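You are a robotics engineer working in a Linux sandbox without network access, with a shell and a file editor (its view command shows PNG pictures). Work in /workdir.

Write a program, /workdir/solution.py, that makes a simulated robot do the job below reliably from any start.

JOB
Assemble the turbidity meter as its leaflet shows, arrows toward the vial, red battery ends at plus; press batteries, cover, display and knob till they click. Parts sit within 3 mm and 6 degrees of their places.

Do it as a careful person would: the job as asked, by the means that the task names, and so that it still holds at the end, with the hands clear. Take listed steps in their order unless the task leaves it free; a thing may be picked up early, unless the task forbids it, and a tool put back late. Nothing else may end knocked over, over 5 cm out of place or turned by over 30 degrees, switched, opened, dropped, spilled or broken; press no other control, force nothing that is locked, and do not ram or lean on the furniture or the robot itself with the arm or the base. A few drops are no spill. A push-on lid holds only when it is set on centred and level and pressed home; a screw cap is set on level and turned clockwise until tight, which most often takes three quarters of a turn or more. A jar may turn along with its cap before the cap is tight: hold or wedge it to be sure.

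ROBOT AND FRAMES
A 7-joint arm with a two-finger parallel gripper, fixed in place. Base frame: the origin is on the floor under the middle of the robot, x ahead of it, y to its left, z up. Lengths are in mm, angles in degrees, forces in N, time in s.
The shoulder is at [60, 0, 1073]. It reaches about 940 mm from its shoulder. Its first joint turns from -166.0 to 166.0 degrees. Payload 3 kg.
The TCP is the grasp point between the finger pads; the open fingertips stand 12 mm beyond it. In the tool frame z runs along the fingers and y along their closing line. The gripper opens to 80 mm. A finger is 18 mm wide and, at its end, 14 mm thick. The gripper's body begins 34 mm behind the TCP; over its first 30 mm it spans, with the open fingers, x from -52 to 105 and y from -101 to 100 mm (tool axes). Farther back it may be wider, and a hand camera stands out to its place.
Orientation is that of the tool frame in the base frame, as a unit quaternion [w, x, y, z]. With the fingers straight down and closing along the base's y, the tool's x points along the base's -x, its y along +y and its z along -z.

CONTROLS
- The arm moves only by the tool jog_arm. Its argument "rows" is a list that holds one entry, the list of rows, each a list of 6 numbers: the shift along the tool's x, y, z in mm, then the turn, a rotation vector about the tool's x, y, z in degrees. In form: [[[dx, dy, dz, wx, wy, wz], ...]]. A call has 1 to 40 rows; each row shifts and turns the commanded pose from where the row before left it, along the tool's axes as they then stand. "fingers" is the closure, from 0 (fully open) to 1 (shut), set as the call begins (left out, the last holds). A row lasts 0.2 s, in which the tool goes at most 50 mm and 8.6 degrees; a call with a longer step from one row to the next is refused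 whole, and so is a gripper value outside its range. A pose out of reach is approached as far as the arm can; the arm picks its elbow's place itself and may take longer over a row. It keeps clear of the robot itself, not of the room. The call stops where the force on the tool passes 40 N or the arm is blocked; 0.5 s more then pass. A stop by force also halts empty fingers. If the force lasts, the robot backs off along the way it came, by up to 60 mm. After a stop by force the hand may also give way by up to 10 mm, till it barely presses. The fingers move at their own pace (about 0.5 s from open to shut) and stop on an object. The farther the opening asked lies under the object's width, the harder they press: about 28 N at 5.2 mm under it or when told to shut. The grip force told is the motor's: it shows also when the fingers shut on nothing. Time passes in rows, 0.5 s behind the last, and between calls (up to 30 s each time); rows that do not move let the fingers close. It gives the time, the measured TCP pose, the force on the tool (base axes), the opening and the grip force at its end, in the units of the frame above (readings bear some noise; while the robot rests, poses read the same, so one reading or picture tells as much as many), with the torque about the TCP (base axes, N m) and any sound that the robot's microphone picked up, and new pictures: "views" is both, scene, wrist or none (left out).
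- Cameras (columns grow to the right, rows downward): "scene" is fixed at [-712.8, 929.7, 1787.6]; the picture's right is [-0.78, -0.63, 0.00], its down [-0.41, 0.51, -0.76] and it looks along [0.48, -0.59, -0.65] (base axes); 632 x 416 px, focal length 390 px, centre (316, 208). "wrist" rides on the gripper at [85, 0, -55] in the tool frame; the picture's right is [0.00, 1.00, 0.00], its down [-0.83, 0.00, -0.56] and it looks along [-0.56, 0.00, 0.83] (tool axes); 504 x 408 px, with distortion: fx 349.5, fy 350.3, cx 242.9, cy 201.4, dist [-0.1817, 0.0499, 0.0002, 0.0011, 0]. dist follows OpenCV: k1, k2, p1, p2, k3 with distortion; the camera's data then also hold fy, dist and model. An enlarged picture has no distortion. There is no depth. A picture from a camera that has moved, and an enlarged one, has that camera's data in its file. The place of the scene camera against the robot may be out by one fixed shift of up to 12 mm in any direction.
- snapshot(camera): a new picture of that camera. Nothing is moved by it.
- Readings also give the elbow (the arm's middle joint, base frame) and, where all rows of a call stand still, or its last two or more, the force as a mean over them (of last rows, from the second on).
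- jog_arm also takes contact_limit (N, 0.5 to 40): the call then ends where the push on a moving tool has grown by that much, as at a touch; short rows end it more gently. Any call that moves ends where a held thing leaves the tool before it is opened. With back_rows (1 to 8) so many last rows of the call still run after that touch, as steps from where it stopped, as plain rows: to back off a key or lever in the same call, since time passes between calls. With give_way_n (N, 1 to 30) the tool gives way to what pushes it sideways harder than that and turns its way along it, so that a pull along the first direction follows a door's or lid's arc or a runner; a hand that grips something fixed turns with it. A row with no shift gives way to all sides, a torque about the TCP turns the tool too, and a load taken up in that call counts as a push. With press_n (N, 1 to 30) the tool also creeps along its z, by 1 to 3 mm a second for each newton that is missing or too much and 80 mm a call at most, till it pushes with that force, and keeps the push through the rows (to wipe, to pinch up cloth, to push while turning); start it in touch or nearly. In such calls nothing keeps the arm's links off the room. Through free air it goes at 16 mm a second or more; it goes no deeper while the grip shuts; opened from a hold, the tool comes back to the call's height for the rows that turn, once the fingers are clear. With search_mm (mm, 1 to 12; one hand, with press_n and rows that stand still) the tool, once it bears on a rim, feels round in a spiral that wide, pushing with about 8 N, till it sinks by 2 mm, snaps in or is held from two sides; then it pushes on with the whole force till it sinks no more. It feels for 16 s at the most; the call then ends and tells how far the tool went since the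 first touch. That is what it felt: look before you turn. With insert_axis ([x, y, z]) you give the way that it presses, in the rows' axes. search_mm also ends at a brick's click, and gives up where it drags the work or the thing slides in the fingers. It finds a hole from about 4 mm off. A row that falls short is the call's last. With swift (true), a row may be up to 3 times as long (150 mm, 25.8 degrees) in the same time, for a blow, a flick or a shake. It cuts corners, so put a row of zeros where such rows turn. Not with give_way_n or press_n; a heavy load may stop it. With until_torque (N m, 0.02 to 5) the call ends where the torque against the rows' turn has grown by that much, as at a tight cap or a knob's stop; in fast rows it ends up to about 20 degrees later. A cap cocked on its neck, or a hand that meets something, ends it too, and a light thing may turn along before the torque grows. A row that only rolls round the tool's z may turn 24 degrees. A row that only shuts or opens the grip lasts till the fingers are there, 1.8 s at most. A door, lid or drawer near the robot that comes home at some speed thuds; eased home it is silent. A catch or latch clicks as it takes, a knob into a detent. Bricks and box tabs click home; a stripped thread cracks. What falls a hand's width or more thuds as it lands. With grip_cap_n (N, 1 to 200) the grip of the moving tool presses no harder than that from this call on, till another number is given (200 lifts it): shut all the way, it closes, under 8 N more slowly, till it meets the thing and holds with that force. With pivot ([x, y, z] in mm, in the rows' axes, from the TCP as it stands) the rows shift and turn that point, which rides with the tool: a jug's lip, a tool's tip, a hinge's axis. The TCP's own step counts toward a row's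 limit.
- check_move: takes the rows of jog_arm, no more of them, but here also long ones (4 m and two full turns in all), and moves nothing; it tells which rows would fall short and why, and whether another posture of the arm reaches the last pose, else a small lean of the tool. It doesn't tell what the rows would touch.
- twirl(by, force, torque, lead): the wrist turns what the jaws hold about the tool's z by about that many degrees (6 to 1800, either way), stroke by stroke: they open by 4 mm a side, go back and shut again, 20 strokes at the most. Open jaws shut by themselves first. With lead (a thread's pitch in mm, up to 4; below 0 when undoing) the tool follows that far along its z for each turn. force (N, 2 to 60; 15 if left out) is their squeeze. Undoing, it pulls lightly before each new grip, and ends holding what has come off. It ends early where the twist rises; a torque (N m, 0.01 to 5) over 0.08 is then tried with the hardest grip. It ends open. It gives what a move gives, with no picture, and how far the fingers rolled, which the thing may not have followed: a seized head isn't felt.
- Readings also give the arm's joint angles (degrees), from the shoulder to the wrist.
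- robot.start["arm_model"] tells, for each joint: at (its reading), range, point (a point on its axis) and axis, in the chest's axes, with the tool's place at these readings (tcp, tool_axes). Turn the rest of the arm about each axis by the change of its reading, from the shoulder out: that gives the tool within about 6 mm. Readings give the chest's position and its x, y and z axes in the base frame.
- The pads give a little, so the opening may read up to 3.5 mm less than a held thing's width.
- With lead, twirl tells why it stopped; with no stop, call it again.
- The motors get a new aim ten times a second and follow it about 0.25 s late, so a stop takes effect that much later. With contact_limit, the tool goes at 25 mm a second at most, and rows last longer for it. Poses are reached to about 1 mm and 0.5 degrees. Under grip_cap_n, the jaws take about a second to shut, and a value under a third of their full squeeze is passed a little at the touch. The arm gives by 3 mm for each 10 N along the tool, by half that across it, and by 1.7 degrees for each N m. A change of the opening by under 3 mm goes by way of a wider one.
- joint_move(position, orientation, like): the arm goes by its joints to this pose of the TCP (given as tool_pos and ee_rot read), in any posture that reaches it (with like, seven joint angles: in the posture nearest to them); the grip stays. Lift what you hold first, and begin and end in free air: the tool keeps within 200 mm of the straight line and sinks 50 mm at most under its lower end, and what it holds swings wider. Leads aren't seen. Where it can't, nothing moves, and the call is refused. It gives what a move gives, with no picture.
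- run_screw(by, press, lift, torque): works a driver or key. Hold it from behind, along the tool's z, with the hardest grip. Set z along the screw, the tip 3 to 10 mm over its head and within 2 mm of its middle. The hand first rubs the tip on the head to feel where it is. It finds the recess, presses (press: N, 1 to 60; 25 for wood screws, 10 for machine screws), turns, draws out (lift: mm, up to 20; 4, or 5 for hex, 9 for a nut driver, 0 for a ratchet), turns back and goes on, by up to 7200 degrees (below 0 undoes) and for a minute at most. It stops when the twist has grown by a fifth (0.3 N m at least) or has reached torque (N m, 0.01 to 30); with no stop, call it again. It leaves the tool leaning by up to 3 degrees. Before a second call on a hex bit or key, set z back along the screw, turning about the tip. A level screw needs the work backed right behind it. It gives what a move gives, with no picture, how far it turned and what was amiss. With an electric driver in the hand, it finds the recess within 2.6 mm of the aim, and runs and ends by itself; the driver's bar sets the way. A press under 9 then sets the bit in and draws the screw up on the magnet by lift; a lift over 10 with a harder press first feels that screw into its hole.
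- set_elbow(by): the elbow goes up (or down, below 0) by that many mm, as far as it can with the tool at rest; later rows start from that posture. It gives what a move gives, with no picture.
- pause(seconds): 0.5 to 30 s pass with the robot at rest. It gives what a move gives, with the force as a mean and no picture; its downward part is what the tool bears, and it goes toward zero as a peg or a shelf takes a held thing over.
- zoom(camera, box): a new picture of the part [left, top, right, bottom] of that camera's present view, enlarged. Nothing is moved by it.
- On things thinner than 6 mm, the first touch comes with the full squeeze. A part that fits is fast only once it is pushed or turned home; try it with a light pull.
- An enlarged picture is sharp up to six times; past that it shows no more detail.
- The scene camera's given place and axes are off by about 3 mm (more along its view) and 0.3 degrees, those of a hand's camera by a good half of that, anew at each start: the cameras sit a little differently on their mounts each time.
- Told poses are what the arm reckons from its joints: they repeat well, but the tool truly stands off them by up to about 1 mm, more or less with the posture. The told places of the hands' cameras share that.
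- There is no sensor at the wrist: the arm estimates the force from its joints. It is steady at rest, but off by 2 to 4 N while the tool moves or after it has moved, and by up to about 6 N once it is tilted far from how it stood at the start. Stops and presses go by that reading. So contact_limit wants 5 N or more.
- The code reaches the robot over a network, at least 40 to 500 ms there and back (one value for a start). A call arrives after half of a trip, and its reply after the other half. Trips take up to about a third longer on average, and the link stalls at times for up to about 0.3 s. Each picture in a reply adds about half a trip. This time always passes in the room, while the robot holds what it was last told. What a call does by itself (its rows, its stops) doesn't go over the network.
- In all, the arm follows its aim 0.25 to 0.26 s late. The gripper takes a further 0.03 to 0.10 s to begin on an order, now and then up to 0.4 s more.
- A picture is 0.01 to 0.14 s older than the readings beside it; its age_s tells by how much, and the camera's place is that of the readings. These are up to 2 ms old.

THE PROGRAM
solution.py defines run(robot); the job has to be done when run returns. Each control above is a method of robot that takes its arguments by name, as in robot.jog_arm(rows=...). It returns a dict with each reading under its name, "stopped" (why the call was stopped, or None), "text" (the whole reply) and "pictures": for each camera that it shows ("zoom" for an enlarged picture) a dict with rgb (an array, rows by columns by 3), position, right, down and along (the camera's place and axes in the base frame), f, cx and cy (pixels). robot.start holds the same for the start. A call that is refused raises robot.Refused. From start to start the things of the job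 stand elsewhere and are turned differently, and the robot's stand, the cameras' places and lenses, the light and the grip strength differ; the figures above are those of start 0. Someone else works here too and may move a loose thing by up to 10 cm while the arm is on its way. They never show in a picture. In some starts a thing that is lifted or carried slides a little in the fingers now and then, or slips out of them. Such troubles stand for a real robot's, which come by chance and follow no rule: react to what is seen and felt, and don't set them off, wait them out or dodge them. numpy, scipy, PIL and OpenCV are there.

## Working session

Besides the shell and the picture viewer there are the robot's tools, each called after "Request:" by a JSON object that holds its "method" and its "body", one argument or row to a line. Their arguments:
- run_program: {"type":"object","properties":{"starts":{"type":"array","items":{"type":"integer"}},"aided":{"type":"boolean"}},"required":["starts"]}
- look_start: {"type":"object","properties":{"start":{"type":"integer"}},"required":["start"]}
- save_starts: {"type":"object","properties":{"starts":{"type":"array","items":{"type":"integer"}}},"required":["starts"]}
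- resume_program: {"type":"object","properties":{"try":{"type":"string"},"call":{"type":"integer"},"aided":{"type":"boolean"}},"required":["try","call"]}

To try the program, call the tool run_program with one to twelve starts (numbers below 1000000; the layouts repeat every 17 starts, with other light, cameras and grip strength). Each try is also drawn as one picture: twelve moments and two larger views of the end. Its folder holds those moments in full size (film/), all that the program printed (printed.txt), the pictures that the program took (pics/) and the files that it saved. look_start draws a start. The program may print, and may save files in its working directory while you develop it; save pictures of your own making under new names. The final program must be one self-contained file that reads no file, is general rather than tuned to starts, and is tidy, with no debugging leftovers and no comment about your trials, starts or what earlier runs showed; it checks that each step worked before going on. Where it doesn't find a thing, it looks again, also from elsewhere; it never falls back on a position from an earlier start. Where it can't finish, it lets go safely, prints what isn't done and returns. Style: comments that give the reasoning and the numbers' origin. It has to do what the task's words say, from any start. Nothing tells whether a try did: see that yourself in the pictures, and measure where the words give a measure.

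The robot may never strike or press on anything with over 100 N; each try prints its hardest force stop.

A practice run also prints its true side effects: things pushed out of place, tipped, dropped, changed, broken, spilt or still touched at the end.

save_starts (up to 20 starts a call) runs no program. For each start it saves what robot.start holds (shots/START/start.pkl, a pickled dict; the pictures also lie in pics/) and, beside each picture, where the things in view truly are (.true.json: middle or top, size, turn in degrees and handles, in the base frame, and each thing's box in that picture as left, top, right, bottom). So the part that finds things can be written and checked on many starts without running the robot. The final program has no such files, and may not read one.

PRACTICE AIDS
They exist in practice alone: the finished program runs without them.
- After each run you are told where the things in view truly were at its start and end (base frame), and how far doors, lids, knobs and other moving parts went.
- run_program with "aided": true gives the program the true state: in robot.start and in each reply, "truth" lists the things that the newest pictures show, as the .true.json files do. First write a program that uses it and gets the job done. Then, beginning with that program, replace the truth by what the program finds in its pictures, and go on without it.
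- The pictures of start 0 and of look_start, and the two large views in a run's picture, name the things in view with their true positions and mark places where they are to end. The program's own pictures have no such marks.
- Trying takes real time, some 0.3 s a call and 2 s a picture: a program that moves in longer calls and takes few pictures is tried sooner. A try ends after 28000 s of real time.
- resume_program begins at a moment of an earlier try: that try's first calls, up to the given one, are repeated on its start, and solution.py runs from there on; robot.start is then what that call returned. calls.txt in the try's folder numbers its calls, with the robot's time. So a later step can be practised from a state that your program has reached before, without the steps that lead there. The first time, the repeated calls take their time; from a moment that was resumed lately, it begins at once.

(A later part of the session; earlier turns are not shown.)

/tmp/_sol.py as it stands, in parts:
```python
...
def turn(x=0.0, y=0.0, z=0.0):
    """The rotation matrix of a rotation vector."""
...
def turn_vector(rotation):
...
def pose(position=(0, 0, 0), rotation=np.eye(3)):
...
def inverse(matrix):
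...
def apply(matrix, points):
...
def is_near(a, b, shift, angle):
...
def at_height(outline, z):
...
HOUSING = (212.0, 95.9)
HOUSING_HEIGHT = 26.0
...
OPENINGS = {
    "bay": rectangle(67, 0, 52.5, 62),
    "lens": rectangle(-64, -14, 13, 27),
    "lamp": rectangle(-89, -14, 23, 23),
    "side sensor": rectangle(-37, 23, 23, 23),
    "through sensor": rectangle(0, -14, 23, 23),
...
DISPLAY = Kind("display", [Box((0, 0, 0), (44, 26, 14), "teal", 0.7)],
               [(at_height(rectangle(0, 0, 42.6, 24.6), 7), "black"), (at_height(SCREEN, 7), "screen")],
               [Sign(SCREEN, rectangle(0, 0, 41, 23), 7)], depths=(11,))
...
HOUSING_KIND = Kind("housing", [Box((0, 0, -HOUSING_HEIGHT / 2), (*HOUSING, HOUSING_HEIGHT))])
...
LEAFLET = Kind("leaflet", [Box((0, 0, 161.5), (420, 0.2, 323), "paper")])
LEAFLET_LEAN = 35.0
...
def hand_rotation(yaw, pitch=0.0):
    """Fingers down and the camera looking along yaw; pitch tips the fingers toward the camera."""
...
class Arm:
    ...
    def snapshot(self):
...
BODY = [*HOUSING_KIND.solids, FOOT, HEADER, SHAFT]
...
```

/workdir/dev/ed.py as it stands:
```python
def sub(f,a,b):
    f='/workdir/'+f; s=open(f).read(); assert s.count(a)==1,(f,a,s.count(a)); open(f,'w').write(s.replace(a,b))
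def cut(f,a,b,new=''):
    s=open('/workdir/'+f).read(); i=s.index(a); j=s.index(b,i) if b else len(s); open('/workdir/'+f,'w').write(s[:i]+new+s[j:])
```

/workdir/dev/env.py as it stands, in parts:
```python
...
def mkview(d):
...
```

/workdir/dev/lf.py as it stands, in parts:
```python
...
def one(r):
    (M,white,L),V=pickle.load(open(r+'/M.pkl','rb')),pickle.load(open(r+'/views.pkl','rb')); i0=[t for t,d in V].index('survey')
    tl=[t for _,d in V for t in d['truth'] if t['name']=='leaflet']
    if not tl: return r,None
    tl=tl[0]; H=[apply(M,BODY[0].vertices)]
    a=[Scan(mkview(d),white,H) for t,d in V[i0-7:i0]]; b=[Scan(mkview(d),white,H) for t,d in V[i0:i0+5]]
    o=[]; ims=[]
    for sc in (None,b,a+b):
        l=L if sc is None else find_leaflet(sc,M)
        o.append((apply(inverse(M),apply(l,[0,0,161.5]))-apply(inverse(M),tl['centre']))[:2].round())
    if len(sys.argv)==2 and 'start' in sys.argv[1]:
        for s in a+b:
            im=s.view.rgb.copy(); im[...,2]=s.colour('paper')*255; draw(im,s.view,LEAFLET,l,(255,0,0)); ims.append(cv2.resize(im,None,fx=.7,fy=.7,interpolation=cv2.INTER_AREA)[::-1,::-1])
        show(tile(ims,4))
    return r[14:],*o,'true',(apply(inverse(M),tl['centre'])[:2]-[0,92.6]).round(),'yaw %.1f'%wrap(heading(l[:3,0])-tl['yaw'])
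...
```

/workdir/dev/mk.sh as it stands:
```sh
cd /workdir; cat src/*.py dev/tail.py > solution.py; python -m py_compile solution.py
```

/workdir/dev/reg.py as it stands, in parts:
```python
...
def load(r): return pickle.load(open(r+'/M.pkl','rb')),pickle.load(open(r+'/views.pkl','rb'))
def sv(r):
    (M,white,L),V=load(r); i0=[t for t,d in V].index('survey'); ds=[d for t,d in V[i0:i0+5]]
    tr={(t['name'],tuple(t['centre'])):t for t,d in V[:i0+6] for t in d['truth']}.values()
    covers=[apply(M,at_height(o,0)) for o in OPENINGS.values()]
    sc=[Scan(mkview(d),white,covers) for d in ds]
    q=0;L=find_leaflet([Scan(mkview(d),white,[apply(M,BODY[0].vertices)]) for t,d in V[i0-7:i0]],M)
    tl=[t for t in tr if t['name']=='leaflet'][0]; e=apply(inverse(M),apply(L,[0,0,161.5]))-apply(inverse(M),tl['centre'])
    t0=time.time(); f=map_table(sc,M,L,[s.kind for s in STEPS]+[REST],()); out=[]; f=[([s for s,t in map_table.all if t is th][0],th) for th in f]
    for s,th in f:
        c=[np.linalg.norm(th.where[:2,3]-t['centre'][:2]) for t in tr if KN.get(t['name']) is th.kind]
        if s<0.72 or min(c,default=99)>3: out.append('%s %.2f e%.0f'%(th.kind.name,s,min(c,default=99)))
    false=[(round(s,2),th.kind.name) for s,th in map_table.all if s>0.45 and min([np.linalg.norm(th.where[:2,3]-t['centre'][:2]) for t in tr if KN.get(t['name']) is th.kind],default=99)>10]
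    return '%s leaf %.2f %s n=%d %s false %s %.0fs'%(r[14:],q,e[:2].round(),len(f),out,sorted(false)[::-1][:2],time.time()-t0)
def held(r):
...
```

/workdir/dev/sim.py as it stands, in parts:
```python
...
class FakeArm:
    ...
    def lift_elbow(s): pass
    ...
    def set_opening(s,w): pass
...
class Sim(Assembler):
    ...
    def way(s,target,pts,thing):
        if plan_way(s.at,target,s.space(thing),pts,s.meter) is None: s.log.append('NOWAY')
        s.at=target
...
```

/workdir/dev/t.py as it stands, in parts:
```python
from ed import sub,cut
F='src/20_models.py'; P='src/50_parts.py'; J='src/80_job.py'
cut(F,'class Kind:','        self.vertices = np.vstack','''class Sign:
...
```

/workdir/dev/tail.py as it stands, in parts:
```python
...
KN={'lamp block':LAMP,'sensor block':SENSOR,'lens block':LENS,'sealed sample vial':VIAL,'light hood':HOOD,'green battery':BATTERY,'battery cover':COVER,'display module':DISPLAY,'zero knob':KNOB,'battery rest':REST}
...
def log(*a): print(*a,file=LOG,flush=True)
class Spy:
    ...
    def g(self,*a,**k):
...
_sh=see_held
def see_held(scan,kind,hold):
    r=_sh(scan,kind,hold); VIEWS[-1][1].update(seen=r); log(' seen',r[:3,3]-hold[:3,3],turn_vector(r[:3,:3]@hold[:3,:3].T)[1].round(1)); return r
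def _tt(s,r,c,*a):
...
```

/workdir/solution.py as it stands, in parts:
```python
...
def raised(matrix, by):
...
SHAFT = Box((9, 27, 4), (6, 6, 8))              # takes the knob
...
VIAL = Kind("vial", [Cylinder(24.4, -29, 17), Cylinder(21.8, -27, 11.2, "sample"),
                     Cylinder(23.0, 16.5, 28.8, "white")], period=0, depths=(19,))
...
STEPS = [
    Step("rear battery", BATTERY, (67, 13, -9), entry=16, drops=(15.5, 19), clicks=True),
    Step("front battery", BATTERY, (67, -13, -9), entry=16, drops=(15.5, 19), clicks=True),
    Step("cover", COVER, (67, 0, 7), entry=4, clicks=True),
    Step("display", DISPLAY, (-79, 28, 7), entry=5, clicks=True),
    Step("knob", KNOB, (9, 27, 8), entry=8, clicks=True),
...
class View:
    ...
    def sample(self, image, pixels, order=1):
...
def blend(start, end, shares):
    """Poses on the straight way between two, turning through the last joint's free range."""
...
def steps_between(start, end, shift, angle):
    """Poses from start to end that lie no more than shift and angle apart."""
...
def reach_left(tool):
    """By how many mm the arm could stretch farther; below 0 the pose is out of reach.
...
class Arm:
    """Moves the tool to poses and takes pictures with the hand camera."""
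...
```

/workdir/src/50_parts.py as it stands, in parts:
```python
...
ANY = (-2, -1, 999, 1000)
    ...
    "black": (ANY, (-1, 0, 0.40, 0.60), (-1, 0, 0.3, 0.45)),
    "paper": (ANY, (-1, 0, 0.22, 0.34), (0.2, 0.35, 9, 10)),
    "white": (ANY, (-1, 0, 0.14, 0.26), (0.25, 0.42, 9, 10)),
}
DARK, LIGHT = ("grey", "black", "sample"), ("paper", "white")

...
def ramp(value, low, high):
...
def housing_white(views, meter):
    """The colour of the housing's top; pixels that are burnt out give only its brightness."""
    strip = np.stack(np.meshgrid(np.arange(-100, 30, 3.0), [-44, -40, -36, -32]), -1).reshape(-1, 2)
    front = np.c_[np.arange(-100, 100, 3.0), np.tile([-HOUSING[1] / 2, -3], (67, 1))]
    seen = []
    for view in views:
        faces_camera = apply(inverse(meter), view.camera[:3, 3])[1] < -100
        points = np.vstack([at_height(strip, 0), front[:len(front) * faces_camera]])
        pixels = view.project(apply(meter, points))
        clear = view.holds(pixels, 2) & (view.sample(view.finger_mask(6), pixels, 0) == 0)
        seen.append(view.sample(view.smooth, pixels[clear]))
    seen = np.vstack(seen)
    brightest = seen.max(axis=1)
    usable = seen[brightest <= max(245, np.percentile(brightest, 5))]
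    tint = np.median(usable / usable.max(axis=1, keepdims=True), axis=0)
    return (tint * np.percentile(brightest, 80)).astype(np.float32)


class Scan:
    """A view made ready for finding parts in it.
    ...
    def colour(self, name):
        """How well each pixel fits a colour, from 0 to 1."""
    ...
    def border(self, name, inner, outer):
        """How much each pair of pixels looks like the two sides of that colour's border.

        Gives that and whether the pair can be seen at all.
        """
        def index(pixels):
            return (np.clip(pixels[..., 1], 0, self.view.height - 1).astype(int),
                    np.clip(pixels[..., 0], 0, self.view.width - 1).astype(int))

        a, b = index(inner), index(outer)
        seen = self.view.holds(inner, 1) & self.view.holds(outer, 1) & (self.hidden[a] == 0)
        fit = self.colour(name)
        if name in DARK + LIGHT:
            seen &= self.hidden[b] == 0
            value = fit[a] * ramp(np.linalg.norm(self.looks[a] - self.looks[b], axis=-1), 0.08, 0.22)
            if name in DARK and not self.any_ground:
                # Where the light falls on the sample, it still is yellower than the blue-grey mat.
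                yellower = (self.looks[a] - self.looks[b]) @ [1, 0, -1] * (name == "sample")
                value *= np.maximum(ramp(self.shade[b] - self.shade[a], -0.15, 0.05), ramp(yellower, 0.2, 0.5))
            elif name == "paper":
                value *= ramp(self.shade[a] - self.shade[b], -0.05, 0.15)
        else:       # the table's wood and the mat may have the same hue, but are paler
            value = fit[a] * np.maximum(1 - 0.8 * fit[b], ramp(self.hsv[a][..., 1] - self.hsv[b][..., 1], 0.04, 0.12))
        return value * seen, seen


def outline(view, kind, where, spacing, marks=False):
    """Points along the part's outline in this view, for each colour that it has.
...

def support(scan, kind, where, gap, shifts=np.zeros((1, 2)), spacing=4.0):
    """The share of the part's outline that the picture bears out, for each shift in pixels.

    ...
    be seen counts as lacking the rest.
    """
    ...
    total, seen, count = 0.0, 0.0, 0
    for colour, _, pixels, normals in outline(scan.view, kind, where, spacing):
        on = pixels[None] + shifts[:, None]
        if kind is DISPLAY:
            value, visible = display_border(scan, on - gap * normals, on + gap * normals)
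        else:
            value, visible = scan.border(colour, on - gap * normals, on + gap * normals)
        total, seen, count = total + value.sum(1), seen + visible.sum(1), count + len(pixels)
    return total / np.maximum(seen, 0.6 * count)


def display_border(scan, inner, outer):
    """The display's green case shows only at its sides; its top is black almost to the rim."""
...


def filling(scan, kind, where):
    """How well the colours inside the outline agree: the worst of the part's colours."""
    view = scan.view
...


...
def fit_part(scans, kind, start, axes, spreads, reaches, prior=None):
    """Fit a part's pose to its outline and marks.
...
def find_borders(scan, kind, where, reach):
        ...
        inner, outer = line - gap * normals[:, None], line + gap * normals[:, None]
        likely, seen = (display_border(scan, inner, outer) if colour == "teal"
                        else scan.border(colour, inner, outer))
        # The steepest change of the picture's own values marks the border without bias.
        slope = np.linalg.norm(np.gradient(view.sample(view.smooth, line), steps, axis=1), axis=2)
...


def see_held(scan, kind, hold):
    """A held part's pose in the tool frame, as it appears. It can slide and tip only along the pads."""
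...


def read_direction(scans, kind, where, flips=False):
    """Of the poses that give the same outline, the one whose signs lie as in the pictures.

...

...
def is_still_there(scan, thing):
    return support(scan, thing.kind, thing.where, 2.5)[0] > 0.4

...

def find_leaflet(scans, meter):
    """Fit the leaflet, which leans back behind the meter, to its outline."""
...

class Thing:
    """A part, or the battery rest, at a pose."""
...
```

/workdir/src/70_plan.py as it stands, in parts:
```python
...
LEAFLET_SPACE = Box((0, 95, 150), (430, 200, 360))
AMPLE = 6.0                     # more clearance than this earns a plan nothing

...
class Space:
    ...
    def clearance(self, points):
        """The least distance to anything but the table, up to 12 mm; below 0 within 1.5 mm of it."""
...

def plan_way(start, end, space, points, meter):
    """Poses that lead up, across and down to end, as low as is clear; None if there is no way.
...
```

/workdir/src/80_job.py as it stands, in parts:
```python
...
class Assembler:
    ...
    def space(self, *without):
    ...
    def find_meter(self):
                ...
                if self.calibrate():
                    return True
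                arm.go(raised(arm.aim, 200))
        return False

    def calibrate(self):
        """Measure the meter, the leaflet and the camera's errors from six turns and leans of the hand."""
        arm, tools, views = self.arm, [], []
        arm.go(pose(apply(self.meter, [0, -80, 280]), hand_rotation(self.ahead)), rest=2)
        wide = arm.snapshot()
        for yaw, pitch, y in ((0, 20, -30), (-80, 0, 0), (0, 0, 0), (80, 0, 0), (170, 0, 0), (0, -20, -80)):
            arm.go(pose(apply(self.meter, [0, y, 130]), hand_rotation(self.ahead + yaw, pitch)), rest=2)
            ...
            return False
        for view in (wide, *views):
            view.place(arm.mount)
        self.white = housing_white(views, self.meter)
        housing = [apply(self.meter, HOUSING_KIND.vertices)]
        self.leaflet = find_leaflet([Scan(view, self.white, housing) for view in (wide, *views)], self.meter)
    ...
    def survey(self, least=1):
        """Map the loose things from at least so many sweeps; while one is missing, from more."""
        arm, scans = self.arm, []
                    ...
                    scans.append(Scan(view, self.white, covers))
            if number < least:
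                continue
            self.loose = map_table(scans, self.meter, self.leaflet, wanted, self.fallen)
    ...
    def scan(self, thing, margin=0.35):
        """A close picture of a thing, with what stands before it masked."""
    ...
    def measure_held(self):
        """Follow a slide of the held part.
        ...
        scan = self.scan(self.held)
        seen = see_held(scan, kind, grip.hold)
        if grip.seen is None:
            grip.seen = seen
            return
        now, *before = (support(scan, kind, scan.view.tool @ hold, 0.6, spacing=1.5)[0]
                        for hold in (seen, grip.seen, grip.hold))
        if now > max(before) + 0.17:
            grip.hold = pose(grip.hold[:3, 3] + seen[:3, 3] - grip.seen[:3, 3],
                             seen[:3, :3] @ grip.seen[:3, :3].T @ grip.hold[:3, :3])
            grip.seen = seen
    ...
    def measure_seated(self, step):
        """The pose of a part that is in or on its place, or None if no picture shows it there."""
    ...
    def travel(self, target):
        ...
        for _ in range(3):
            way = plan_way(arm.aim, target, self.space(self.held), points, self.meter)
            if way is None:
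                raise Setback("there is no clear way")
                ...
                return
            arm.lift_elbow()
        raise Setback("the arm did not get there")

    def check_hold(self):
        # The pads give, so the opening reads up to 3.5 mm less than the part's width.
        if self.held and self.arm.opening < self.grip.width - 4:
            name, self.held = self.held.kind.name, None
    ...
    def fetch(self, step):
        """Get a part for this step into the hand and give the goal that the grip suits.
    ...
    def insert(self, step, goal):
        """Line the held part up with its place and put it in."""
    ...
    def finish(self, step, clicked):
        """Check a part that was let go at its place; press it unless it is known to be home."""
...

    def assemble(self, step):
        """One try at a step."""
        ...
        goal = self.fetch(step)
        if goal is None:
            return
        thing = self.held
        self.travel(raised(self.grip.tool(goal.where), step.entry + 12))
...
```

View /workdir/dev/v.png

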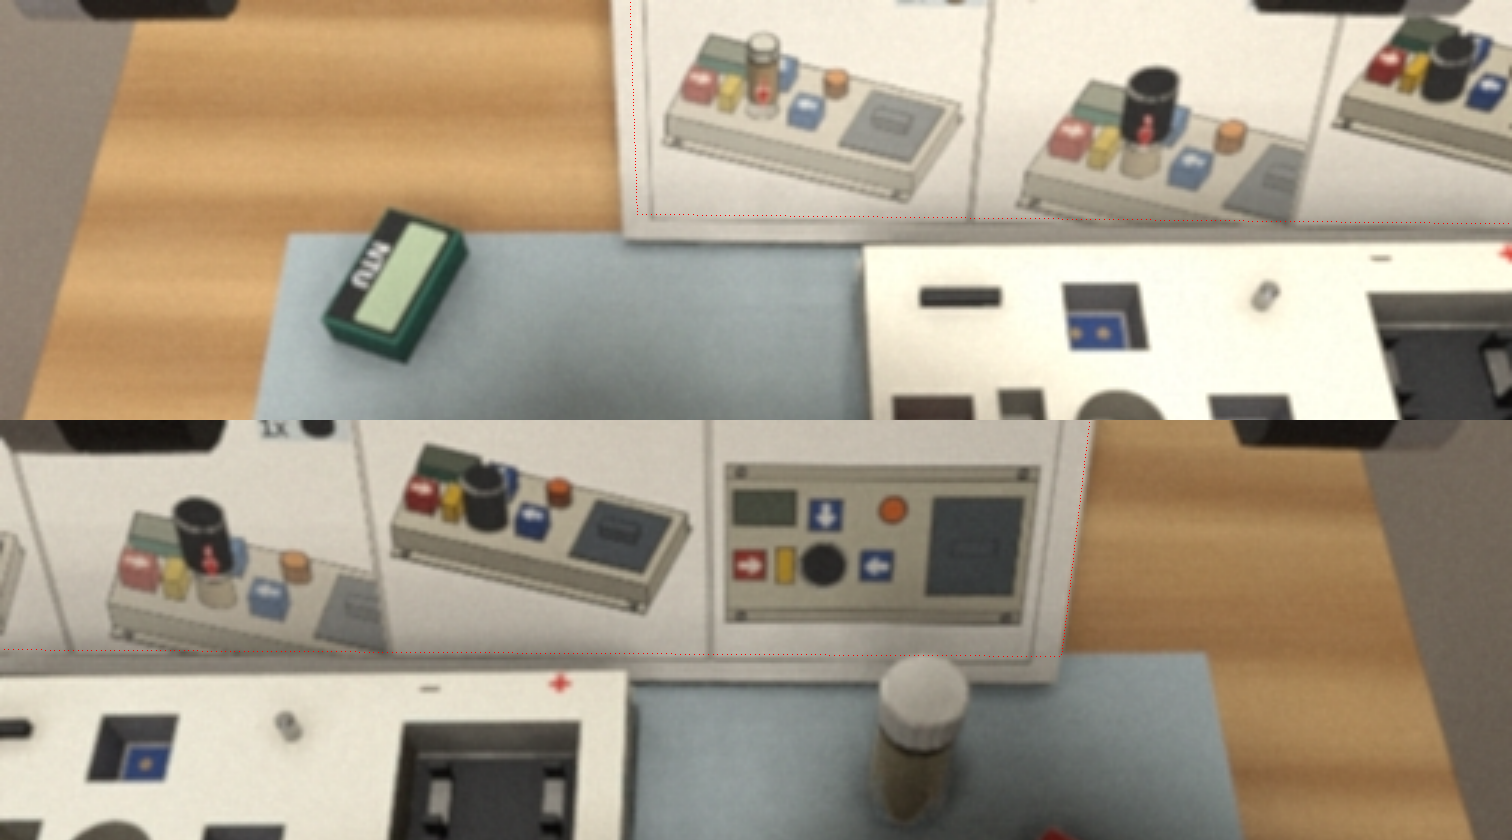

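```bash
cd /workdir/dev; export OMP_NUM_THREADS=1; python - <<'E'
from ed import *
f='src/50_parts.py'
sub(f,'''DARK, LIGHT = ("grey", "black", "sample"), ("paper", "white")''','''DARK = ("grey", "black", "sample")''')
cut(f,'''        if name in DARK + LIGHT:''','''        return value * seen, seen''','''        richer = self.hsv[a][..., 1] - self.hsv[b][..., 1]
        if name == "paper":         # paler than the mat and the table, which its printed lines are not
            value = fit[a] * ramp(-richer, 0.04, 0.10)
        elif name in (*DARK, "white"):
            seen &= self.hidden[b] == 0
            value = fit[a] * ramp(np.linalg.norm(self.looks[a] - self.looks[b], axis=-1), 0.08, 0.22)
            if name in DARK and not self.any_ground:
                # Where the light falls on the sample, it still is yellower than the blue-grey mat.
                yellower = (self.looks[a] - self.looks[b]) @ [1, 0, -1] * (name == "sample")
                value *= np.maximum(ramp(self.shade[b] - self.shade[a], -0.15, 0.05), ramp(yellower, 0.2, 0.5))
        else:                       # the table and the mat may have the same hue, but are paler
            value = fit[a] * np.maximum(1 - 0.8 * fit[b], ramp(richer, 0.04, 0.12))
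''')
sub(f,'''"paper": (ANY, (-1, 0, 0.22, 0.34),''','''"paper": (ANY, (-1, 0, 0.14, 0.24),''')
cut(f,'''def find_leaflet(scans, meter):''','''class Thing:''','''def leaflet_at(meter, x, y):
    """The pose of a leaflet that leans back from this place in the meter's frame."""
    return meter @ pose((x, y, 3 - HOUSING_HEIGHT), turn(x=-LEAFLET_LEAN))


def find_leaflet(scans, meter):
    """Fit the leaflet, which stands behind the meter, to its outline."""
    def agreement(where):
        return np.mean([support(scan, LEAFLET, where, 5.0, spacing=10.0)[0] for scan in scans])

    guesses = [leaflet_at(meter, x, y) for x in range(-120, 121, 8) for y in range(52, 125, 8)]
    return fit_part(scans, LEAFLET, max(guesses, key=agreement), meter[:3, :3],
                    (8, 8, 0.01, 0.01, 0.01, 1), (8, 4, 3))


''')
f='src/80_job.py'
sub(f,'''"""Measure the meter, the leaflet and the camera's errors from six turns and leans of the hand."""''','''"""Measure the meter and the camera's errors from six turns and leans of the hand."""''')
sub(f,'''hand_rotation(self.ahead)), rest=2)
        wide = arm.snapshot()
''','''hand_rotation(self.ahead)))
''')
sub(f,'for view in (wide, *views):','for view in views:')
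cut(f,'''        housing = [apply(self.meter, HOUSING_KIND.vertices)]''','''        return True

    def survey''','''        # Till the leaflet has been seen, the hand keeps out of all the room behind the housing.
        self.leaflet = leaflet_at(self.meter, 0, HOUSING[1] / 2)
''')
sub(f,'''            if number < least:
''','''            if number == 1 and len(scans) == len(places):
                self.leaflet = find_leaflet(scans, self.meter)
            if number < least:
''')
sub(f,'"""Map the loose things from at least so many sweeps; while one is missing, from more."""','"""Map the table from at least so many sweeps; while a thing is missing, from more."""')
sub('dev/lf.py','''H=[apply(M,BODY[0].vertices)]''','''H=[apply(M,at_height(o,0)) for o in OPENINGS.values()]''')
sub('dev/lf.py','''a=[Scan(mkview(d),white,H) for t,d in V[i0-7:i0]];''','''a=[];''')
sub('dev/lf.py','''(None,b,a+b)''','''(None,b)''')
sub('dev/reg.py','''[Scan(mkview(d),white,[apply(M,BODY[0].vertices)]) for t,d in V[i0-7:i0]]''','sc')
E
python lf.py 014 015 016 018 019; for r in ../runs/01[89]*; do grep -c "^survey" $r/log.txt; done | tr '\n' ' '
```

```text
014_start2 [ 1. -1.] [-1. -1.] true [12. 82.] yaw -0.0
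014_start3 [-1. -3.] [-1. -2.] true [16. 80.] yaw 0.3
014_start4 [-1. -1.] [-1. -1.] true [ 1. 83.] yaw 0.0
014_start5 [-2. -1.] [-2. -1.] true [ 1. 78.] yaw 0.4
014_start6 [-0. -2.] [-0. -1.] true [-73.  67.] yaw -0.3
014_start7 [-0. -1.] [-0. -1.] true [-38.  79.] yaw -0.1
015_start1 [-4. -2.] [ 1. -3.] true [ 0. 82.] yaw 0.2
015_start16 [-4. -2.] [ 0. -2.] true [ 0. 83.] yaw -0.1
015_start3 [ 5. -2.] [-2. -2.] true [16. 80.] yaw 0.4
015_start7 [ 5. -1.] [ 1. -2.] true [-39.  79.] yaw -0.2
016_start8 [-4. -1.] [-0. -1.] true [-5. 84.] yaw 0.3
016_start9 [-2. -2.] [ 1. -2.] true [-0. 83.] yaw -0.1
018_start16 [ 3. -2.] [ 0. -1.] true [ 0. 83.] yaw -0.1
018_start3 [ 3. -2.] [-1. -2.] true [16. 80.] yaw 0.4
018_start6 [ 3. -2.] [-1. -1.] true [-72.  67.] yaw -0.3
018_start7 [ 3. -1.] [-0. -1.] true [-39.  79.] yaw -0.1
019_start102 [13.  8.] [-1. -2.] true [32. 63.] yaw -0.1
019_start104 [-1. -2.] [ 1. -2.] true [10. 81.] yaw -0.2
019_start106 [-3. -2.] [-0. -1.] true [ 1. 83.] yaw -0.0
019_start107 [-4. -1.] [-1. -1.] true [ 1. 78.] yaw 0.3
019_start110 [-4. -2.] [-0. -2.] true [-5. 85.] yaw 0.3
019_start111 [ 4. -3.] [ 1. -2.] true [-0. 84.] yaw -0.1
019_start112 [-3. -1.] [-0. -1.] true [ 1. 83.] yaw 0.0
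019_start113 [-100.   12.] [ -3. -13.] true [ 1. 63.] yaw 3.5
019_start114 [ 8. -2.] [ 1. -2.] true [34. 81.] yaw 0.2
019_start115 [-1. -1.] [ 1. -1.] true [19. 78.] yaw 0.4
019_start116 [ 3. -2.] [-0. -2.] true [-17.  82.] yaw 0.3
019_start117 [-0. -2.] [ 1. -2.] true [17. 86.] yaw 0.3
1 1 1 2 2 2 2 1 2 2 1 8 1 1 2 1 
```

```bash
cd /workdir/dev; export OMP_NUM_THREADS=1; python - <<'E'
from ed import *
f='src/50_parts.py'
sub(f,'''        fit = self.colour(name)
        richer''','''        if name in (*DARK, "white", "paper"):   # these are known by the contrast alone
            seen &= self.hidden[b] == 0
        fit = self.colour(name)
        richer''')
sub(f,'''"white"):
            seen &= self.hidden[b] == 0
''','''"white"):
''')
sub(f,'''def find_leaflet(scans, meter):
    """Fit the leaflet, which stands behind the meter, to its outline."""
''','''def find_leaflet(views, white, meter):
    """Fit the leaflet, which stands behind the meter, to its outline."""
    scans = [Scan(view, white, [apply(meter, HOUSING_KIND.vertices)]) for view in views]

''')
sub('src/80_job.py','find_leaflet(scans, self.meter)','find_leaflet([scan.view for scan in scans], self.white, self.meter)')
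sub('dev/lf.py','find_leaflet(sc,M)','find_leaflet([s.view for s in sc],white,M)')
sub('dev/reg.py','find_leaflet(sc,M)','find_leaflet([s.view for s in sc],white,M)')
E
python lf.py 014 015 016 018 019 | awk -F'] ' '{printf "%s] %s| ", $2, $4}'; python reg.py survey 019
```

```text
[-1. -1.] yaw -0.0| [-1. -2.] yaw 0.3| [-1. -1.] yaw 0.0| [-2. -1.] yaw 0.4| [ 0. -2.] yaw -0.6| [-0. -1.] yaw -0.1| [ 1. -3.] yaw 0.2| [ 0. -2.] yaw -0.1| [-2. -2.] yaw 0.4| [ 1. -2.] yaw -0.2| [-0. -1.] yaw 0.3| [ 1. -2.] yaw -0.1| [ 0. -1.] yaw -0.1| [-1. -2.] yaw 0.4| [-0. -2.] yaw -0.6| [-0. -1.] yaw -0.1| [-1. -2.] yaw -0.1| [ 1. -2.] yaw -0.2| [-0. -1.] yaw -0.0| [-1. -1.] yaw 0.3| [-0. -2.] yaw 0.3| [ 1. -2.] yaw -0.1| [-0. -1.] yaw 0.0| [ 0. -2.] yaw 0.2| [ 1. -2.] yaw 0.2| [ 1. -1.] yaw 0.4| [-0. -2.] yaw 0.3| [ 1. -2.] yaw 0.3| 019_start102 leaf 0.00 [-1. -2.] n=12 [] false [(0.56, 'cover'), (0.54, 'battery rest')] 27s
019_start104 leaf 0.00 [ 1. -2.] n=12 [] false [(0.64, 'battery rest'), (0.6, 'battery rest')] 28s
019_start106 leaf 0.00 [-0. -1.] n=12 [] false [(0.67, 'battery rest'), (0.57, 'battery rest')] 31s
019_start107 leaf 0.00 [-1. -1.] n=12 [] false [(0.65, 'battery rest'), (0.63, 'battery rest')] 30s
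019_start110 leaf 0.00 [-0. -2.] n=12 [] false [(0.61, 'battery rest'), (0.57, 'battery rest')] 31s
019_start111 leaf 0.00 [ 1. -2.] n=12 [] false [(0.55, 'vial'), (0.55, 'vial')] 32s
019_start112 leaf 0.00 [-0. -1.] n=12 ['battery 0.70 e2'] false [(0.6, 'battery rest'), (0.53, 'vial')] 32s
019_start113 leaf 0.00 [ 0. -2.] n=12 [] false [(0.59, 'battery rest'), (0.58, 'battery rest')] 30s
019_start114 leaf 0.00 [ 1. -2.] n=12 ['battery rest 0.71 e1'] false [(0.6, 'battery rest'), (0.58, 'battery rest')] 29s
019_start115 leaf 0.00 [ 1. -1.] n=12 [] false [(0.61, 'battery rest'), (0.56, 'battery rest')] 30s
019_start116 leaf 0.00 [-0. -2.] n=12 [] false [(0.56, 'battery rest'), (0.55, 'cover')] 31s
019_start117 leaf 0.00 [ 1. -2.] n=12 ['battery 0.90 e3'] false [(0.64, 'battery rest'), (0.61, 'battery rest')] 30s
```

```bash
cd /workdir/dev; sed -n 118,150p ../runs/019_start116/log.txt | cut -c1-170; sed -n 50,56p ../runs/019_start107/log.txt | cut -c1-150; sed -n 250,266p ../runs/019_start107/log.txt | cut -c1-170; python ov.py 4 0.75 019_start116#40 019_start116#41 019_start116#44 019_start107#21
```

```text
 plan none display [-246, -107, -19]
 ASIDE display
 plan display [-246, -107, -19] w 44 o 56 cost 0.0+4.8 yaw 73->180 lean 0->0 drop 0 [ 140. -110.  -19.] up 1.0
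   129 r3 {'fingers': 0.3} 260.2 [513.2, 503.6, 830.1] [-1.0, -1.5, 0.8] 56.2 [44, 40, 4, 96, -4, 43, -84] 
   130 r14  263.7 [215.6, 649.7, 816.9] [-2.7, -0.3, -0.4] 56.2 [72, 40, 4, 99, -4, 40, -38] 
 hover display #38 [ 1.05 -0.57 -0.  ] err [ 0.75 -0.65 -0.77] yaw 0 tilt 0
   132 r5 {'contact_limit': 8.0} 266.9 [216.4, 649.4, 770.4] [-1.7, -0.2, -0.3] 56.2 [73, 45, 3, 97, -4, 36, -39] 
 last #39 0.87 err [ 0.75 -0.65 -0.77] yaw 0 tilt 0
   134 r4 {'contact_limit': 8.0} 268.8 [216.4, 649.5, 754.2] [0.1, -0.6, 1.0] 56.2 [73, 47, 3, 96, -4, 36, -39] 
   135 r3 {'fingers': 1.0} 270.4 [216.5, 649.6, 754.3] [0.6, -0.4, 0.8] 43.3 [73, 47, 3, 96, -4, 36, -39] 
 seen [-4.17  0.39  5.47] 11.9
 held #40 [0. 0. 0.] [0. 0. 0.] err [ 0.64 -0.71 -0.77] yaw 0 tilt 0
   137 r28  277.2 [485.8, 373.9, 778.7] [-1.3, -3.2, -0.8] 42.9 [21, 34, 18, 121, -22, 27, -168] 
 seen [ 0.33 -0.5   2.91] -0.7
 held #41 [ 4.5  -0.89 -2.56] [ -0.09 -12.54   0.03] err [ 0.01 -0.85  2.63] yaw -0 tilt 1
   139 r9 {'contact_limit': 8.0} 280.0 [483.7, 371.3, 759.3] [-1.4, -1.1, -2.1] 42.9 [24, 35, 12, 126, -28, 11, -162] stopped in row 7: TOUCH
   140 r3 {'fingers': 0.37} 281.5 [482.9, 371.5, 759.3] [-1.9, -2.0, -2.1] 50.0 [24, 35, 12, 126, -28, 10, -162] 
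   141 r7  283.6 [483.3, 370.6, 808.6] [-0.2, -1.6, 1.5] 50.0 [19, 28, 18, 129, -25, 16, -165] 
 done not yet
===== display
 plan display [140, -110, -19] w 44 o 56 cost 0.0+0.0 yaw 0->-0 lean 0->0 drop 0  
   143 r3 {'fingers': 0.3} 285.2 [483.3, 370.7, 809.0] [-1.0, -1.0, 0.0] 56.2 [19, 28, 18, 129, -25, 16, -165] 
   144 r32  292.3 [486.0, 374.0, 815.4] [-2.7, -1.2, -0.3] 56.2 [56, 28, -14, 123, 13, 30, -12] 
 hover display #42 [-0.95 -2.01  0.  ] err [ 0.06 -0.42 -0.76] yaw -0 tilt 0
   146 r5 {'contact_limit': 8.0} 295.5 [485.0, 372.8, 770.1] [-2.3, -0.4, -0.4] 56.2 [54, 34, -11, 121, 15, 25, -13] 
 last #43 0.82 err [ 0.06 -0.42 -0.76] yaw -0 tilt 0
   148 r4 {'contact_limit': 8.0} 297.4 [485.4, 372.7, 754.4] [-0.8, 3.2, 1.0] 56.2 [53, 36, -10, 120, 15, 24, -14] 
   149 r3 {'fingers': 1.0} 298.9 [485.3, 372.7, 754.4] [-1.3, 2.9, 0.8] 43.3 [53, 36, -10, 120, 15, 24, -14] 
 seen [ 0.79 -0.39 -1.09] 1.2
 held #44 [0. 0. 0.] [0. 0. 0.] err [ 0.12 -0.47 -0.76] yaw -0 tilt 0
   151 r21  304.4 [429.3, 627.2, 797.2] [0.5, -0.4, 0.3] 43.3 [67, 52, -10, 80, 11, 48, 8] 
 seen [ 0.67 -0.42 -0.99] 1.4
 held #45 [0. 0. 0.] [0. 0. 0.] err [ 0.14  0.03 -0.96] yaw -0 tilt 0
 plan battery [239, 27, -19] w 14 o 26 cost 5.5+3.8 yaw 22->-30 lean 24->24 drop 0 [-280. -110.  -19.] up 1.0
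   60 r3 {'fingers': 0.67} 119.2 [521.9, 514.1, 825.2] [-0.1, 1.0, 1.0] 26.2 [54, 43, -7, 92, 7, 44, -1] 
   61 r11  122.0 [653.4, 402.8, 818.2] [-1.5, 0.7, 1.9] 26.2 [20, 43, 14, 101, 14, 16, -50] 
 hover battery #20 [ 0.43  1.52 -0.  ] err [ 0.44  1.04 -0.28] yaw -0 tilt 9
   63 r4 {'contact_limit': 8.0} 124.8 [652.8, 403.6, 772.7] [-1.2, 0.1, 2.6] 26.2 [20, 49, 14, 98, 14, 13, -51] 
 last #21 0.45 err [ 0.44  1.04 -0.28] yaw -0 tilt 9
   65 r4 {'contact_limit': 8.0} 126.4 [653.4, 404.4, 756.6] [-1.7, 0.3, 2.0] 26.2 [21, 52, 14, 97, 16, 12, -54] 
 meter [0.03 0.08 0.01]
   223 r3 {'contact_limit': 8.0} 357.6 [454.8, 594.7, 806.4] [-2.1, -0.6, 0.5] 21.0 [38, 51, 22, 84, -24, 48, -156] 
   224 r2 {'contact_limit': 8.0} 358.6 [454.8, 594.6, 806.5] [-2.1, -0.4, 0.4] 21.0 [38, 51, 22, 84, -24, 48, -156] 
   225 r2 {'contact_limit': 8.0} 359.6 [455.8, 595.0, 807.5] [-2.1, -0.7, 1.0] 21.0 [38, 51, 22, 84, -24, 48, -156] 
   226 r2 {'contact_limit': 8.0} 360.5 [455.8, 595.0, 807.3] [-1.9, -0.4, 0.6] 21.0 [38, 51, 22, 84, -24, 48, -156] 
   227 r6 {'contact_limit': 8.0} 362.0 [455.7, 594.8, 802.3] [-0.9, 0.1, 0.9] 21.0 [38, 52, 22, 84, -24, 48, -155] stopped in row 4: TOUCH
   228 r3 {'press_n': 9, 'search_mm': 3.5} 379.6 [456.1, 593.0, 792.1] [4.8, 6.6, 6.3] 21.0 [35, 53, 25, 85, -24, 45, -158] the tool went since the first touch: [-0.1, -1
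   229 r3 {'fingers': 0.65} 381.2 [456.1, 593.1, 792.2] [-0.6, 0.0, 1.4] 28.0 [35, 53, 25, 85, -24, 45, -158] 
   230 r7  383.2 [452.3, 591.3, 836.5] [-1.0, -0.2, 1.7] 28.0 [33, 48, 27, 87, -23, 48, -158] 
 seated #70 [-0.04 -0.05  0.19]
 done err [ 0.    0.51 -0.38] yaw 1 tilt 0
===== through sensor
   232 set_elbow [452.3, 590.9, 836.9] [37, 46, 22, 87, -18, 48, -161] None
 plan sensor block [-145, -36, -8] w 22 o 34 cost 0.0+0.0 yaw -15->0 lean 0->0 drop 0  
   234 r3 {'fingers': 0.57} 386.1 [452.3, 590.9, 836.8] [-1.8, 0.0, 1.5] 34.0 [37, 46, 22, 87, -18, 48, -161] 
   235 r33  393.3 [337.1, 628.9, 836.1] [-1.0, 0.5, 1.7] 34.0 [79, 42, -15, 93, 14, 45, 28] 
 hover sensor block #71 [ 0.03  0.01 -0.  ] err [ 0.17  0.37 -0.38] yaw -0 tilt 0
```

View /workdir/dev/v.png

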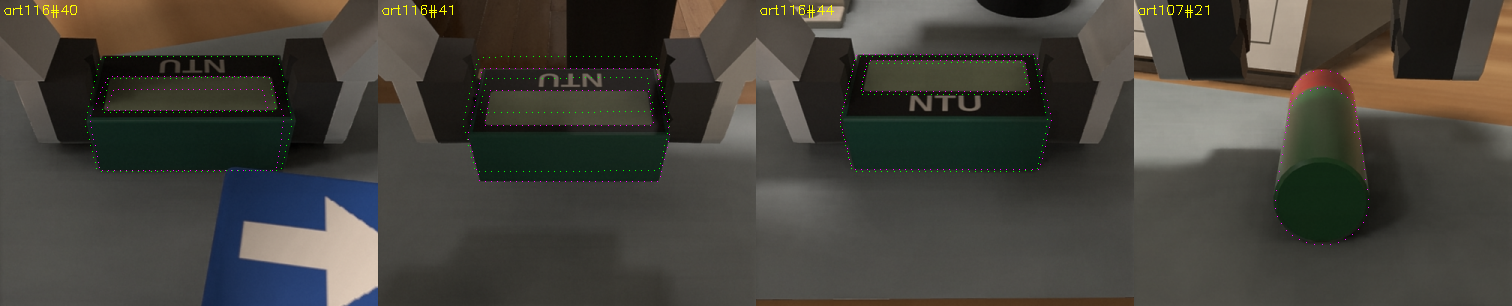

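```bash
cd /workdir/dev; export OMP_NUM_THREADS=1; cat > hl.py <<'E'
# replay of measure_held against the truth
from env import *
from multiprocessing import Pool
cv2.setNumThreads(1)
K={k.name:k for k in KN.values()}
class G: pass
def one(r):
    (M,white,L),V=pickle.load(open(r+'/M.pkl','rb')),pickle.load(open(r+'/views.pkl','rb')); out=[]; g=None
    for i,(t,d) in enumerate(V):
        if t.startswith(('hover','last')): g=None
        if not t.startswith('held') or 'start' not in d: continue
        v=mkview(d); k=K[d['kind']]; s=Assembler.__new__(Assembler); s.arm=G(); s.arm.tool=v.tool
        first=g is None
        if first: g=G(); g.hold=d['start']; g.seen=None; h0=g.hold
        s.grip=g; s.held=Thing(k,None); s.scan=lambda th:Scan(v,white,(),True); s.measure_held()
        w=v.tool@g.hold; c=[x for x in d['truth'] if KN.get(x['name']) is k]
        if not c: continue
        x=min(c,key=lambda x:np.linalg.norm(w[:3,3]-x['centre'])); e=(w[:3,3]-x['centre'])@v.tool[:3,:3]; raw=((v.tool@h0)[:3,3]-x['centre'])@v.tool[:3,:3]
        if first: e0=e
        else: out.append((k.name,r[15:17]+r[23:]+'#%d'%i,(e-e0)[[0,2]],(raw-e0)[[0,2]],turn_vector(g.hold[:3,:3]@h0[:3,:3].T)[1],x['tilt']))
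    return out
with Pool(2) as P: a=sum(P.map(one,[r for p in sys.argv[1:] for r in sorted(glob.glob('/workdir/runs/%s*'%p))]),[])
np.set_printoptions(precision=1)
print(len(a),'slides',sum(np.hypot(*x[3])>2 for x in a))
for x in a:
    if np.hypot(*x[2])>1.6 or abs(x[4])>2: print(x[0],x[1],'left',x[2],'raw',x[3],'turn %.1f'%x[4],'true tilt',x[5])
E
python hl.py 015 018 019; python - <<'E'
from ed import *
f='src/50_parts.py'
sub(f,'def support(scan, kind, where, gap, shifts=np.zeros((1, 2)), spacing=4.0):','def support(scan, kind, where, gap, shifts=np.zeros((1, 2)), spacing=4.0, marks=False):')
sub(f,'''outline(scan.view, kind, where, spacing):
        on = pixels[None] + shifts[:, None]
        if kind is DISPLAY:
            value, visible = display_border(scan, on - gap * normals, on + gap * normals)
        else:
            value, visible = scan.border(colour, on - gap * normals, on + gap * normals)
''','''outline(scan.view, kind, where, spacing, marks):
        on = pixels[None] + shifts[:, None]
        value, visible = scan.border(colour, on - gap * normals, on + gap * normals)
''')
cut(f,'def display_border(','def filling(')
sub(f,'''        likely, seen = (display_border(scan, inner, outer) if colour == "teal"
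                        else scan.border(colour, inner, outer))
''','''        likely, seen = scan.border(colour, inner, outer)
''')
sub(f,'''        return value * seen, seen
''','''        if name == "teal":          # the display's green case shows only at its sides; its top is dark
            dark, seen = self.border("grey", inner, outer)
            value = np.maximum(value, dark)
        return value * seen, seen
''')
cut(f,'def see_held(','def read_direction(','''def held_support(scan, kind, hold):
    return support(scan, kind, scan.view.tool @ hold, 0.7, spacing=1.5, marks=True)[0]


def see_held(scan, kind, hold, slides):
    """A held part's pose in the tool frame, as it appears. It can slide and tip only along the pads.

    slides lists the (shift along the fingers, tilt) from which the fit starts.
    """
    tool, fits = scan.view.tool, []
    for slide, tilt in slides:
        start = tool @ pose((0, 0, slide), turn(y=tilt)) @ hold
        seen = inverse(tool) @ fit_part([scan], kind, start, tool[:3, :3], (2, 0.5, 2, 0.3, 2, 0.3),
                                        (4, 2.5, 1.5, 1), tool @ hold)
        fits.append((held_support(scan, kind, seen) - 0.004 * slide, seen))
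    score, seen = max(fits, key=lambda fit: fit[0])
    return seen if score > 0.4 else hold


''')
sub(f,'thing.where, 2.5)[0] > 0.4','thing.where, 2.5)[0] > 0.3')
f='src/80_job.py'
cut(f,'''        seen = see_held(scan, kind, grip.hold)''','''            grip.hold = pose(grip.hold[:3, 3] + seen''','''        if grip.seen is None:
            seen = see_held(scan, kind, grip.hold, [(0, 0)])
            grip.seen = seen if is_near(seen, grip.hold, 4, 4) else grip.hold
            return
        seen = see_held(scan, kind, grip.hold, [(0, 0), (5, 0), (3, 7), (3, -7)])
        now, *before = (held_support(scan, kind, hold) for hold in (seen, grip.seen, grip.hold))
        if now > max(before) + 0.17:
''')
sub('dev/tail.py','''def see_held(scan,kind,hold):
    r=_sh(scan,kind,hold)''','''def see_held(scan,kind,hold,sl):
    r=_sh(scan,kind,hold,sl)''')
E
echo; python hl.py 015 018 019
```

```text
228 slides 13
cover 153#30 left [-2.   0.7] raw [-0.8  0.3] turn 0.7 true tilt 0
knob 1816#54 left [1.8 0.3] raw [-0.3 -0.8] turn 0.4 true tilt 12
battery 19104#33 left [ 1.3 -1.3] raw [ 0.7 -3.7] turn 0.7 true tilt 31
display 19104#55 left [-1.9 -0.3] raw [-1.5 -4.7] turn 0.1 true tilt 1
lamp block 19104#73 left [-1.6 -0.6] raw [-1.6 -0.6] turn 0.0 true tilt 1
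battery 19107#23 left [1.5 0.5] raw [1.5 0.5] turn 0.0 true tilt 7
lamp block 19111#59 left [2.3 0.5] raw [2.3 0.5] turn 0.0 true tilt 0
sensor block 19111#71 left [2.  0.4] raw [2.  0.4] turn 0.0 true tilt 0
battery 19113#33 left [-1.7  0.3] raw [-1.7  0.3] turn 0.0 true tilt 13
sensor block 19115#69 left [1.7 0.4] raw [1.7 0.4] turn 0.0 true tilt 0
display 19116#41 left [ 3.6 -6.1] raw [-1.1 -3.5] turn -12.5 true tilt 1
display 19117#36 left [-1.7 -0.4] raw [-1.7 -0.4] turn 0.0 true tilt 0

228 slides 13
knob 1516#84 left [ 1.8 -2.8] raw [ 0.1 -0.1] turn -0.1 true tilt 90
knob 1516#92 left [ 1.2 -3.1] raw [-1.   0.3] turn 0.1 true tilt 90
knob 1516#100 left [ 2.8 -3.4] raw [ 0.  -0.4] turn 0.1 true tilt 90
cover 153#30 left [-2.   0.7] raw [-0.8  0.3] turn 0.7 true tilt 0
knob 1816#54 left [1.8 0.3] raw [-0.3 -0.8] turn 0.4 true tilt 12
battery 183#18 left [-0.4  1.8] raw [0.6 0.3] turn -0.0 true tilt 9
battery 19104#33 left [ 1.3 -1.3] raw [ 0.7 -3.7] turn 0.7 true tilt 31
display 19104#55 left [-1.9 -0.3] raw [-1.5 -4.7] turn 0.1 true tilt 1
lamp block 19104#73 left [-1.6 -0.6] raw [-1.6 -0.6] turn 0.0 true tilt 1
battery 19107#23 left [1.5 0.5] raw [1.5 0.5] turn 0.0 true tilt 7
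lamp block 19111#59 left [2.3 0.5] raw [2.3 0.5] turn 0.0 true tilt 0
sensor block 19111#71 left [2.  0.4] raw [2.  0.4] turn 0.0 true tilt 0
battery 19113#33 left [-1.7  0.3] raw [-1.7  0.3] turn 0.0 true tilt 13
sensor block 19115#69 left [1.7 0.4] raw [1.7 0.4] turn 0.0 true tilt 0
display 19117#36 left [-1.7 -0.4] raw [-1.7 -0.4] turn 0.0 true tilt 0
```

```bash
cd /workdir/dev; python - <<'E'
from env import *
import re
for r in sorted(glob.glob('/workdir/runs/01[1-9]*')):
    if not os.path.exists(r+'/log.txt') or not os.path.exists(r+'/M.pkl'): continue
    L=open(r+'/log.txt').read().split('\n'); M=pickle.load(open(r+'/M.pkl','rb'))[0]; plan=''
    for i,l in enumerate(L):
        if l.startswith(' plan'): plan=l[6:40]
        if 'held thing left' in l:
            p=json.loads(re.search(r'\[[-\d., ]+\]',l).group(0)); sv=[x for x in L[i:] if x.startswith((' plan',' inspect'))][:1]
            print(r[14:],plan,'| left at',apply(inverse(M),p).round(),'|',sv[0][:75] if sv else '')
E
```

```text
013_start1 sensor block [-202, -151, -8] w 22 | left at [-153.  -98.   70.] |  plan none sensor block [-129, 18, -8]
015_start1 sensor block [-128, 18, -8] w 22 o | left at [ 100. -130.   39.] |  inspect display #42 [-37, -110, -19] z axis [0. 0. 1.] err [-0.53 -0.74 -1
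018_start7 battery [289, -110, -19] w 14 o 26 | left at [ 270. -102.   51.] |  inspect sensor block #57 [-218, -141, -8] z axis [-0. -0.  1.] err [ 0.26 
019_start102 display [-20, -130, -19] w 44 o 56 | left at [-57. -29.  51.] |  inspect display #47 [-38, -85, -19] z axis [-0.  0.  1.] err [0.4  0.26 0.
019_start104 battery [174, -136, -19] w 14 o 26 | left at [ 152. -105.   51.] |  inspect battery #25 [169, -134, -19] z axis [-0. -0.  1.] err [ 0.39 -0.92
019_start106 hood [35, -100, -4] w 35 o 47 cost | left at [ 18. -82.  77.] |  inspect hood #93 [35, -102, -4] z axis [-0. -0.  1.] err [ 0.32  0.57 -0.5
019_start110 hood [289, 78, -4] w 35 o 47 cost  | left at [156.  43.  81.] |  inspect hood #87 [142, -38, -9] z axis [0.89 0.45 0.  ] err [-0.27 -0.21 -
```

```bash
cd /workdir/dev; export OMP_NUM_THREADS=1; python - <<'E'
from ed import *
f='src/70_plan.py'
cut(f,'def plan_way(',None,'''def plan_way(start, end, space, points, meter, carrying):
    """Poses that lead up, across and down to end, as low as is clear; None if there is no way.

    The way across stays above the tallest part, since loose things may have been moved. A part is
    carried in front of the meter rather than across it, so that it cannot fall into a wrong
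    socket. The empty hand goes that way only where the leaflet bars the straight one.
    """
    lowest = min(apply(tool, points)[:, 2].min() - tool[2, 3] for tool in (start, end))
    least = max(space.floor + VIAL.size[2] + 5 - lowest, min(start[2, 3], end[2, 3]))
    first, last = apply(inverse(meter), [start[:3, 3], end[:3, 3]])
    # The way in to a place in the back row passes between the last socket and the bay.
    gate = 24 if np.hypot(*last[:2] - SHAFT.centre[:2]) < 10 else last[0]
    corner = np.clip(first[0], min(-135, gate), max(135, gate))
    round_front = [(corner, LANE)] * int(first[1] > LANE + 15) + [(gate, LANE)] * int(last[1] > LANE + 15)
    routes = [[], [((first[0] + last[0]) / 2, LANE)]]
    routes.insert(0 if carrying else 2, round_front)
    for lift, bends in itertools.product((0, 12, 30, 60, 100, 160, 240), routes):
        high = [raised(tool, max(least + lift - tool[2, 3], 0)) for tool in (start, end)]
        lengths = np.cumsum(np.linalg.norm(np.diff([first[:2], *bends, last[:2]], axis=0), axis=1) + 1e-6)
        way = blend(*high, np.r_[0, lengths / lengths[-1]])
        for tool, bend in zip(way[1:], bends):
            tool[:2, 3] = apply(meter, [*bend, 0])[:2]
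        if all(reach_left(tool) > 4 and space.clearance(apply(tool, points)) >= 4
               for a, b in zip(way, way[1:]) for tool in steps_between(a, b, 14, 7)):
            return [*way, end]
    return None
''')
sub(f,'''AMPLE = 6.0 ''','''LANE = -95.0                    # the y of a way along the front of the meter
AMPLE = 6.0 ''')
f='src/80_job.py'
sub(f,'points, self.meter)\n            if way is None','points, self.meter, self.held is not None)\n            if way is None')
cut(f,'''        arm.lift_elbow()
        goal = self.fetch(step)''','''        if goal is None:
            return
        thing = self.held''','''        arm.lift_elbow()
        if self.has_fallen_in(step):
            self.finish(step, False)
            return
        goal = self.fetch(step)
''')
sub(f,'''    def assemble(self, step):''','''    def has_fallen_in(self, step):
        """Whether a part that is missing from the table lies in this place already."""
        seat = Thing(step.kind, self.meter @ step.place)
        elsewhere = [thing for thing in self.loose if thing.kind is not step.kind
                     or np.hypot(*(thing.where - seat.where)[:2, 3]) > 12]
        needed = sum(other.kind is step.kind and other not in self.fitted for other in STEPS)
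        if sum(thing.kind is step.kind for thing in elsewhere) >= needed or self.measure_seated(step) is None:
            return False
        self.loose = elsewhere
        return True

    def assemble(self, step):''')
sub('dev/sim.py','s.meter) is None','s.meter,thing is not None) is None')
open('/workdir/dev/inj.py','w').write('''

# ---- dev only: injected slips
import random
_jog=Arm.jog; INJ=dict(left=N_INJ,rng=None,seen=None)
def _injected(self,poses,**o):
    s=A[0]
    if INJ['rng'] is None:
        INJ['rng']=random.Random(str(self.robot.start['pictures']['wrist']['f'])); INJ['steps']=INJ['rng'].sample(range(11),N_INJ)
    n=len(s.fitted)
    if s.held and not o and len(poses)>10 and n in INJ['steps']:
        loc=[apply(inverse(s.meter),p[:3,3]) for p in poses]
        ks=[k for k in range(3,len(poses)-2) if (abs(loc[k][0])<120 and abs(loc[k][1])<62) or not OVER]
        if ks:
            INJ['steps'].remove(n); k=INJ['rng'].choice(ks); log('!! INJECT',s.held.kind.name,loc[k].round())
            _jog(self,poses[:k+1]); _jog(self,poses[k+1:k+3],fingers=1-(self.opening+5)/80); self.set_opening(0)
            return False
    return _jog(self,poses,**o)
Arm.jog=_injected
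''')
open('/workdir/dev/mi.sh','w').write('cd /workdir; (cat src/*.py dev/tail.py; echo "N_INJ=$1; OVER=$2"; cat dev/inj.py) > solution.py; python -m py_compile solution.py\n')
E
python sim.py | cut -c1-200 | grep -E "NOWAY|FAIL|LOOP|Error"; sh mi.sh 4 True
```

```text
(no output)
```

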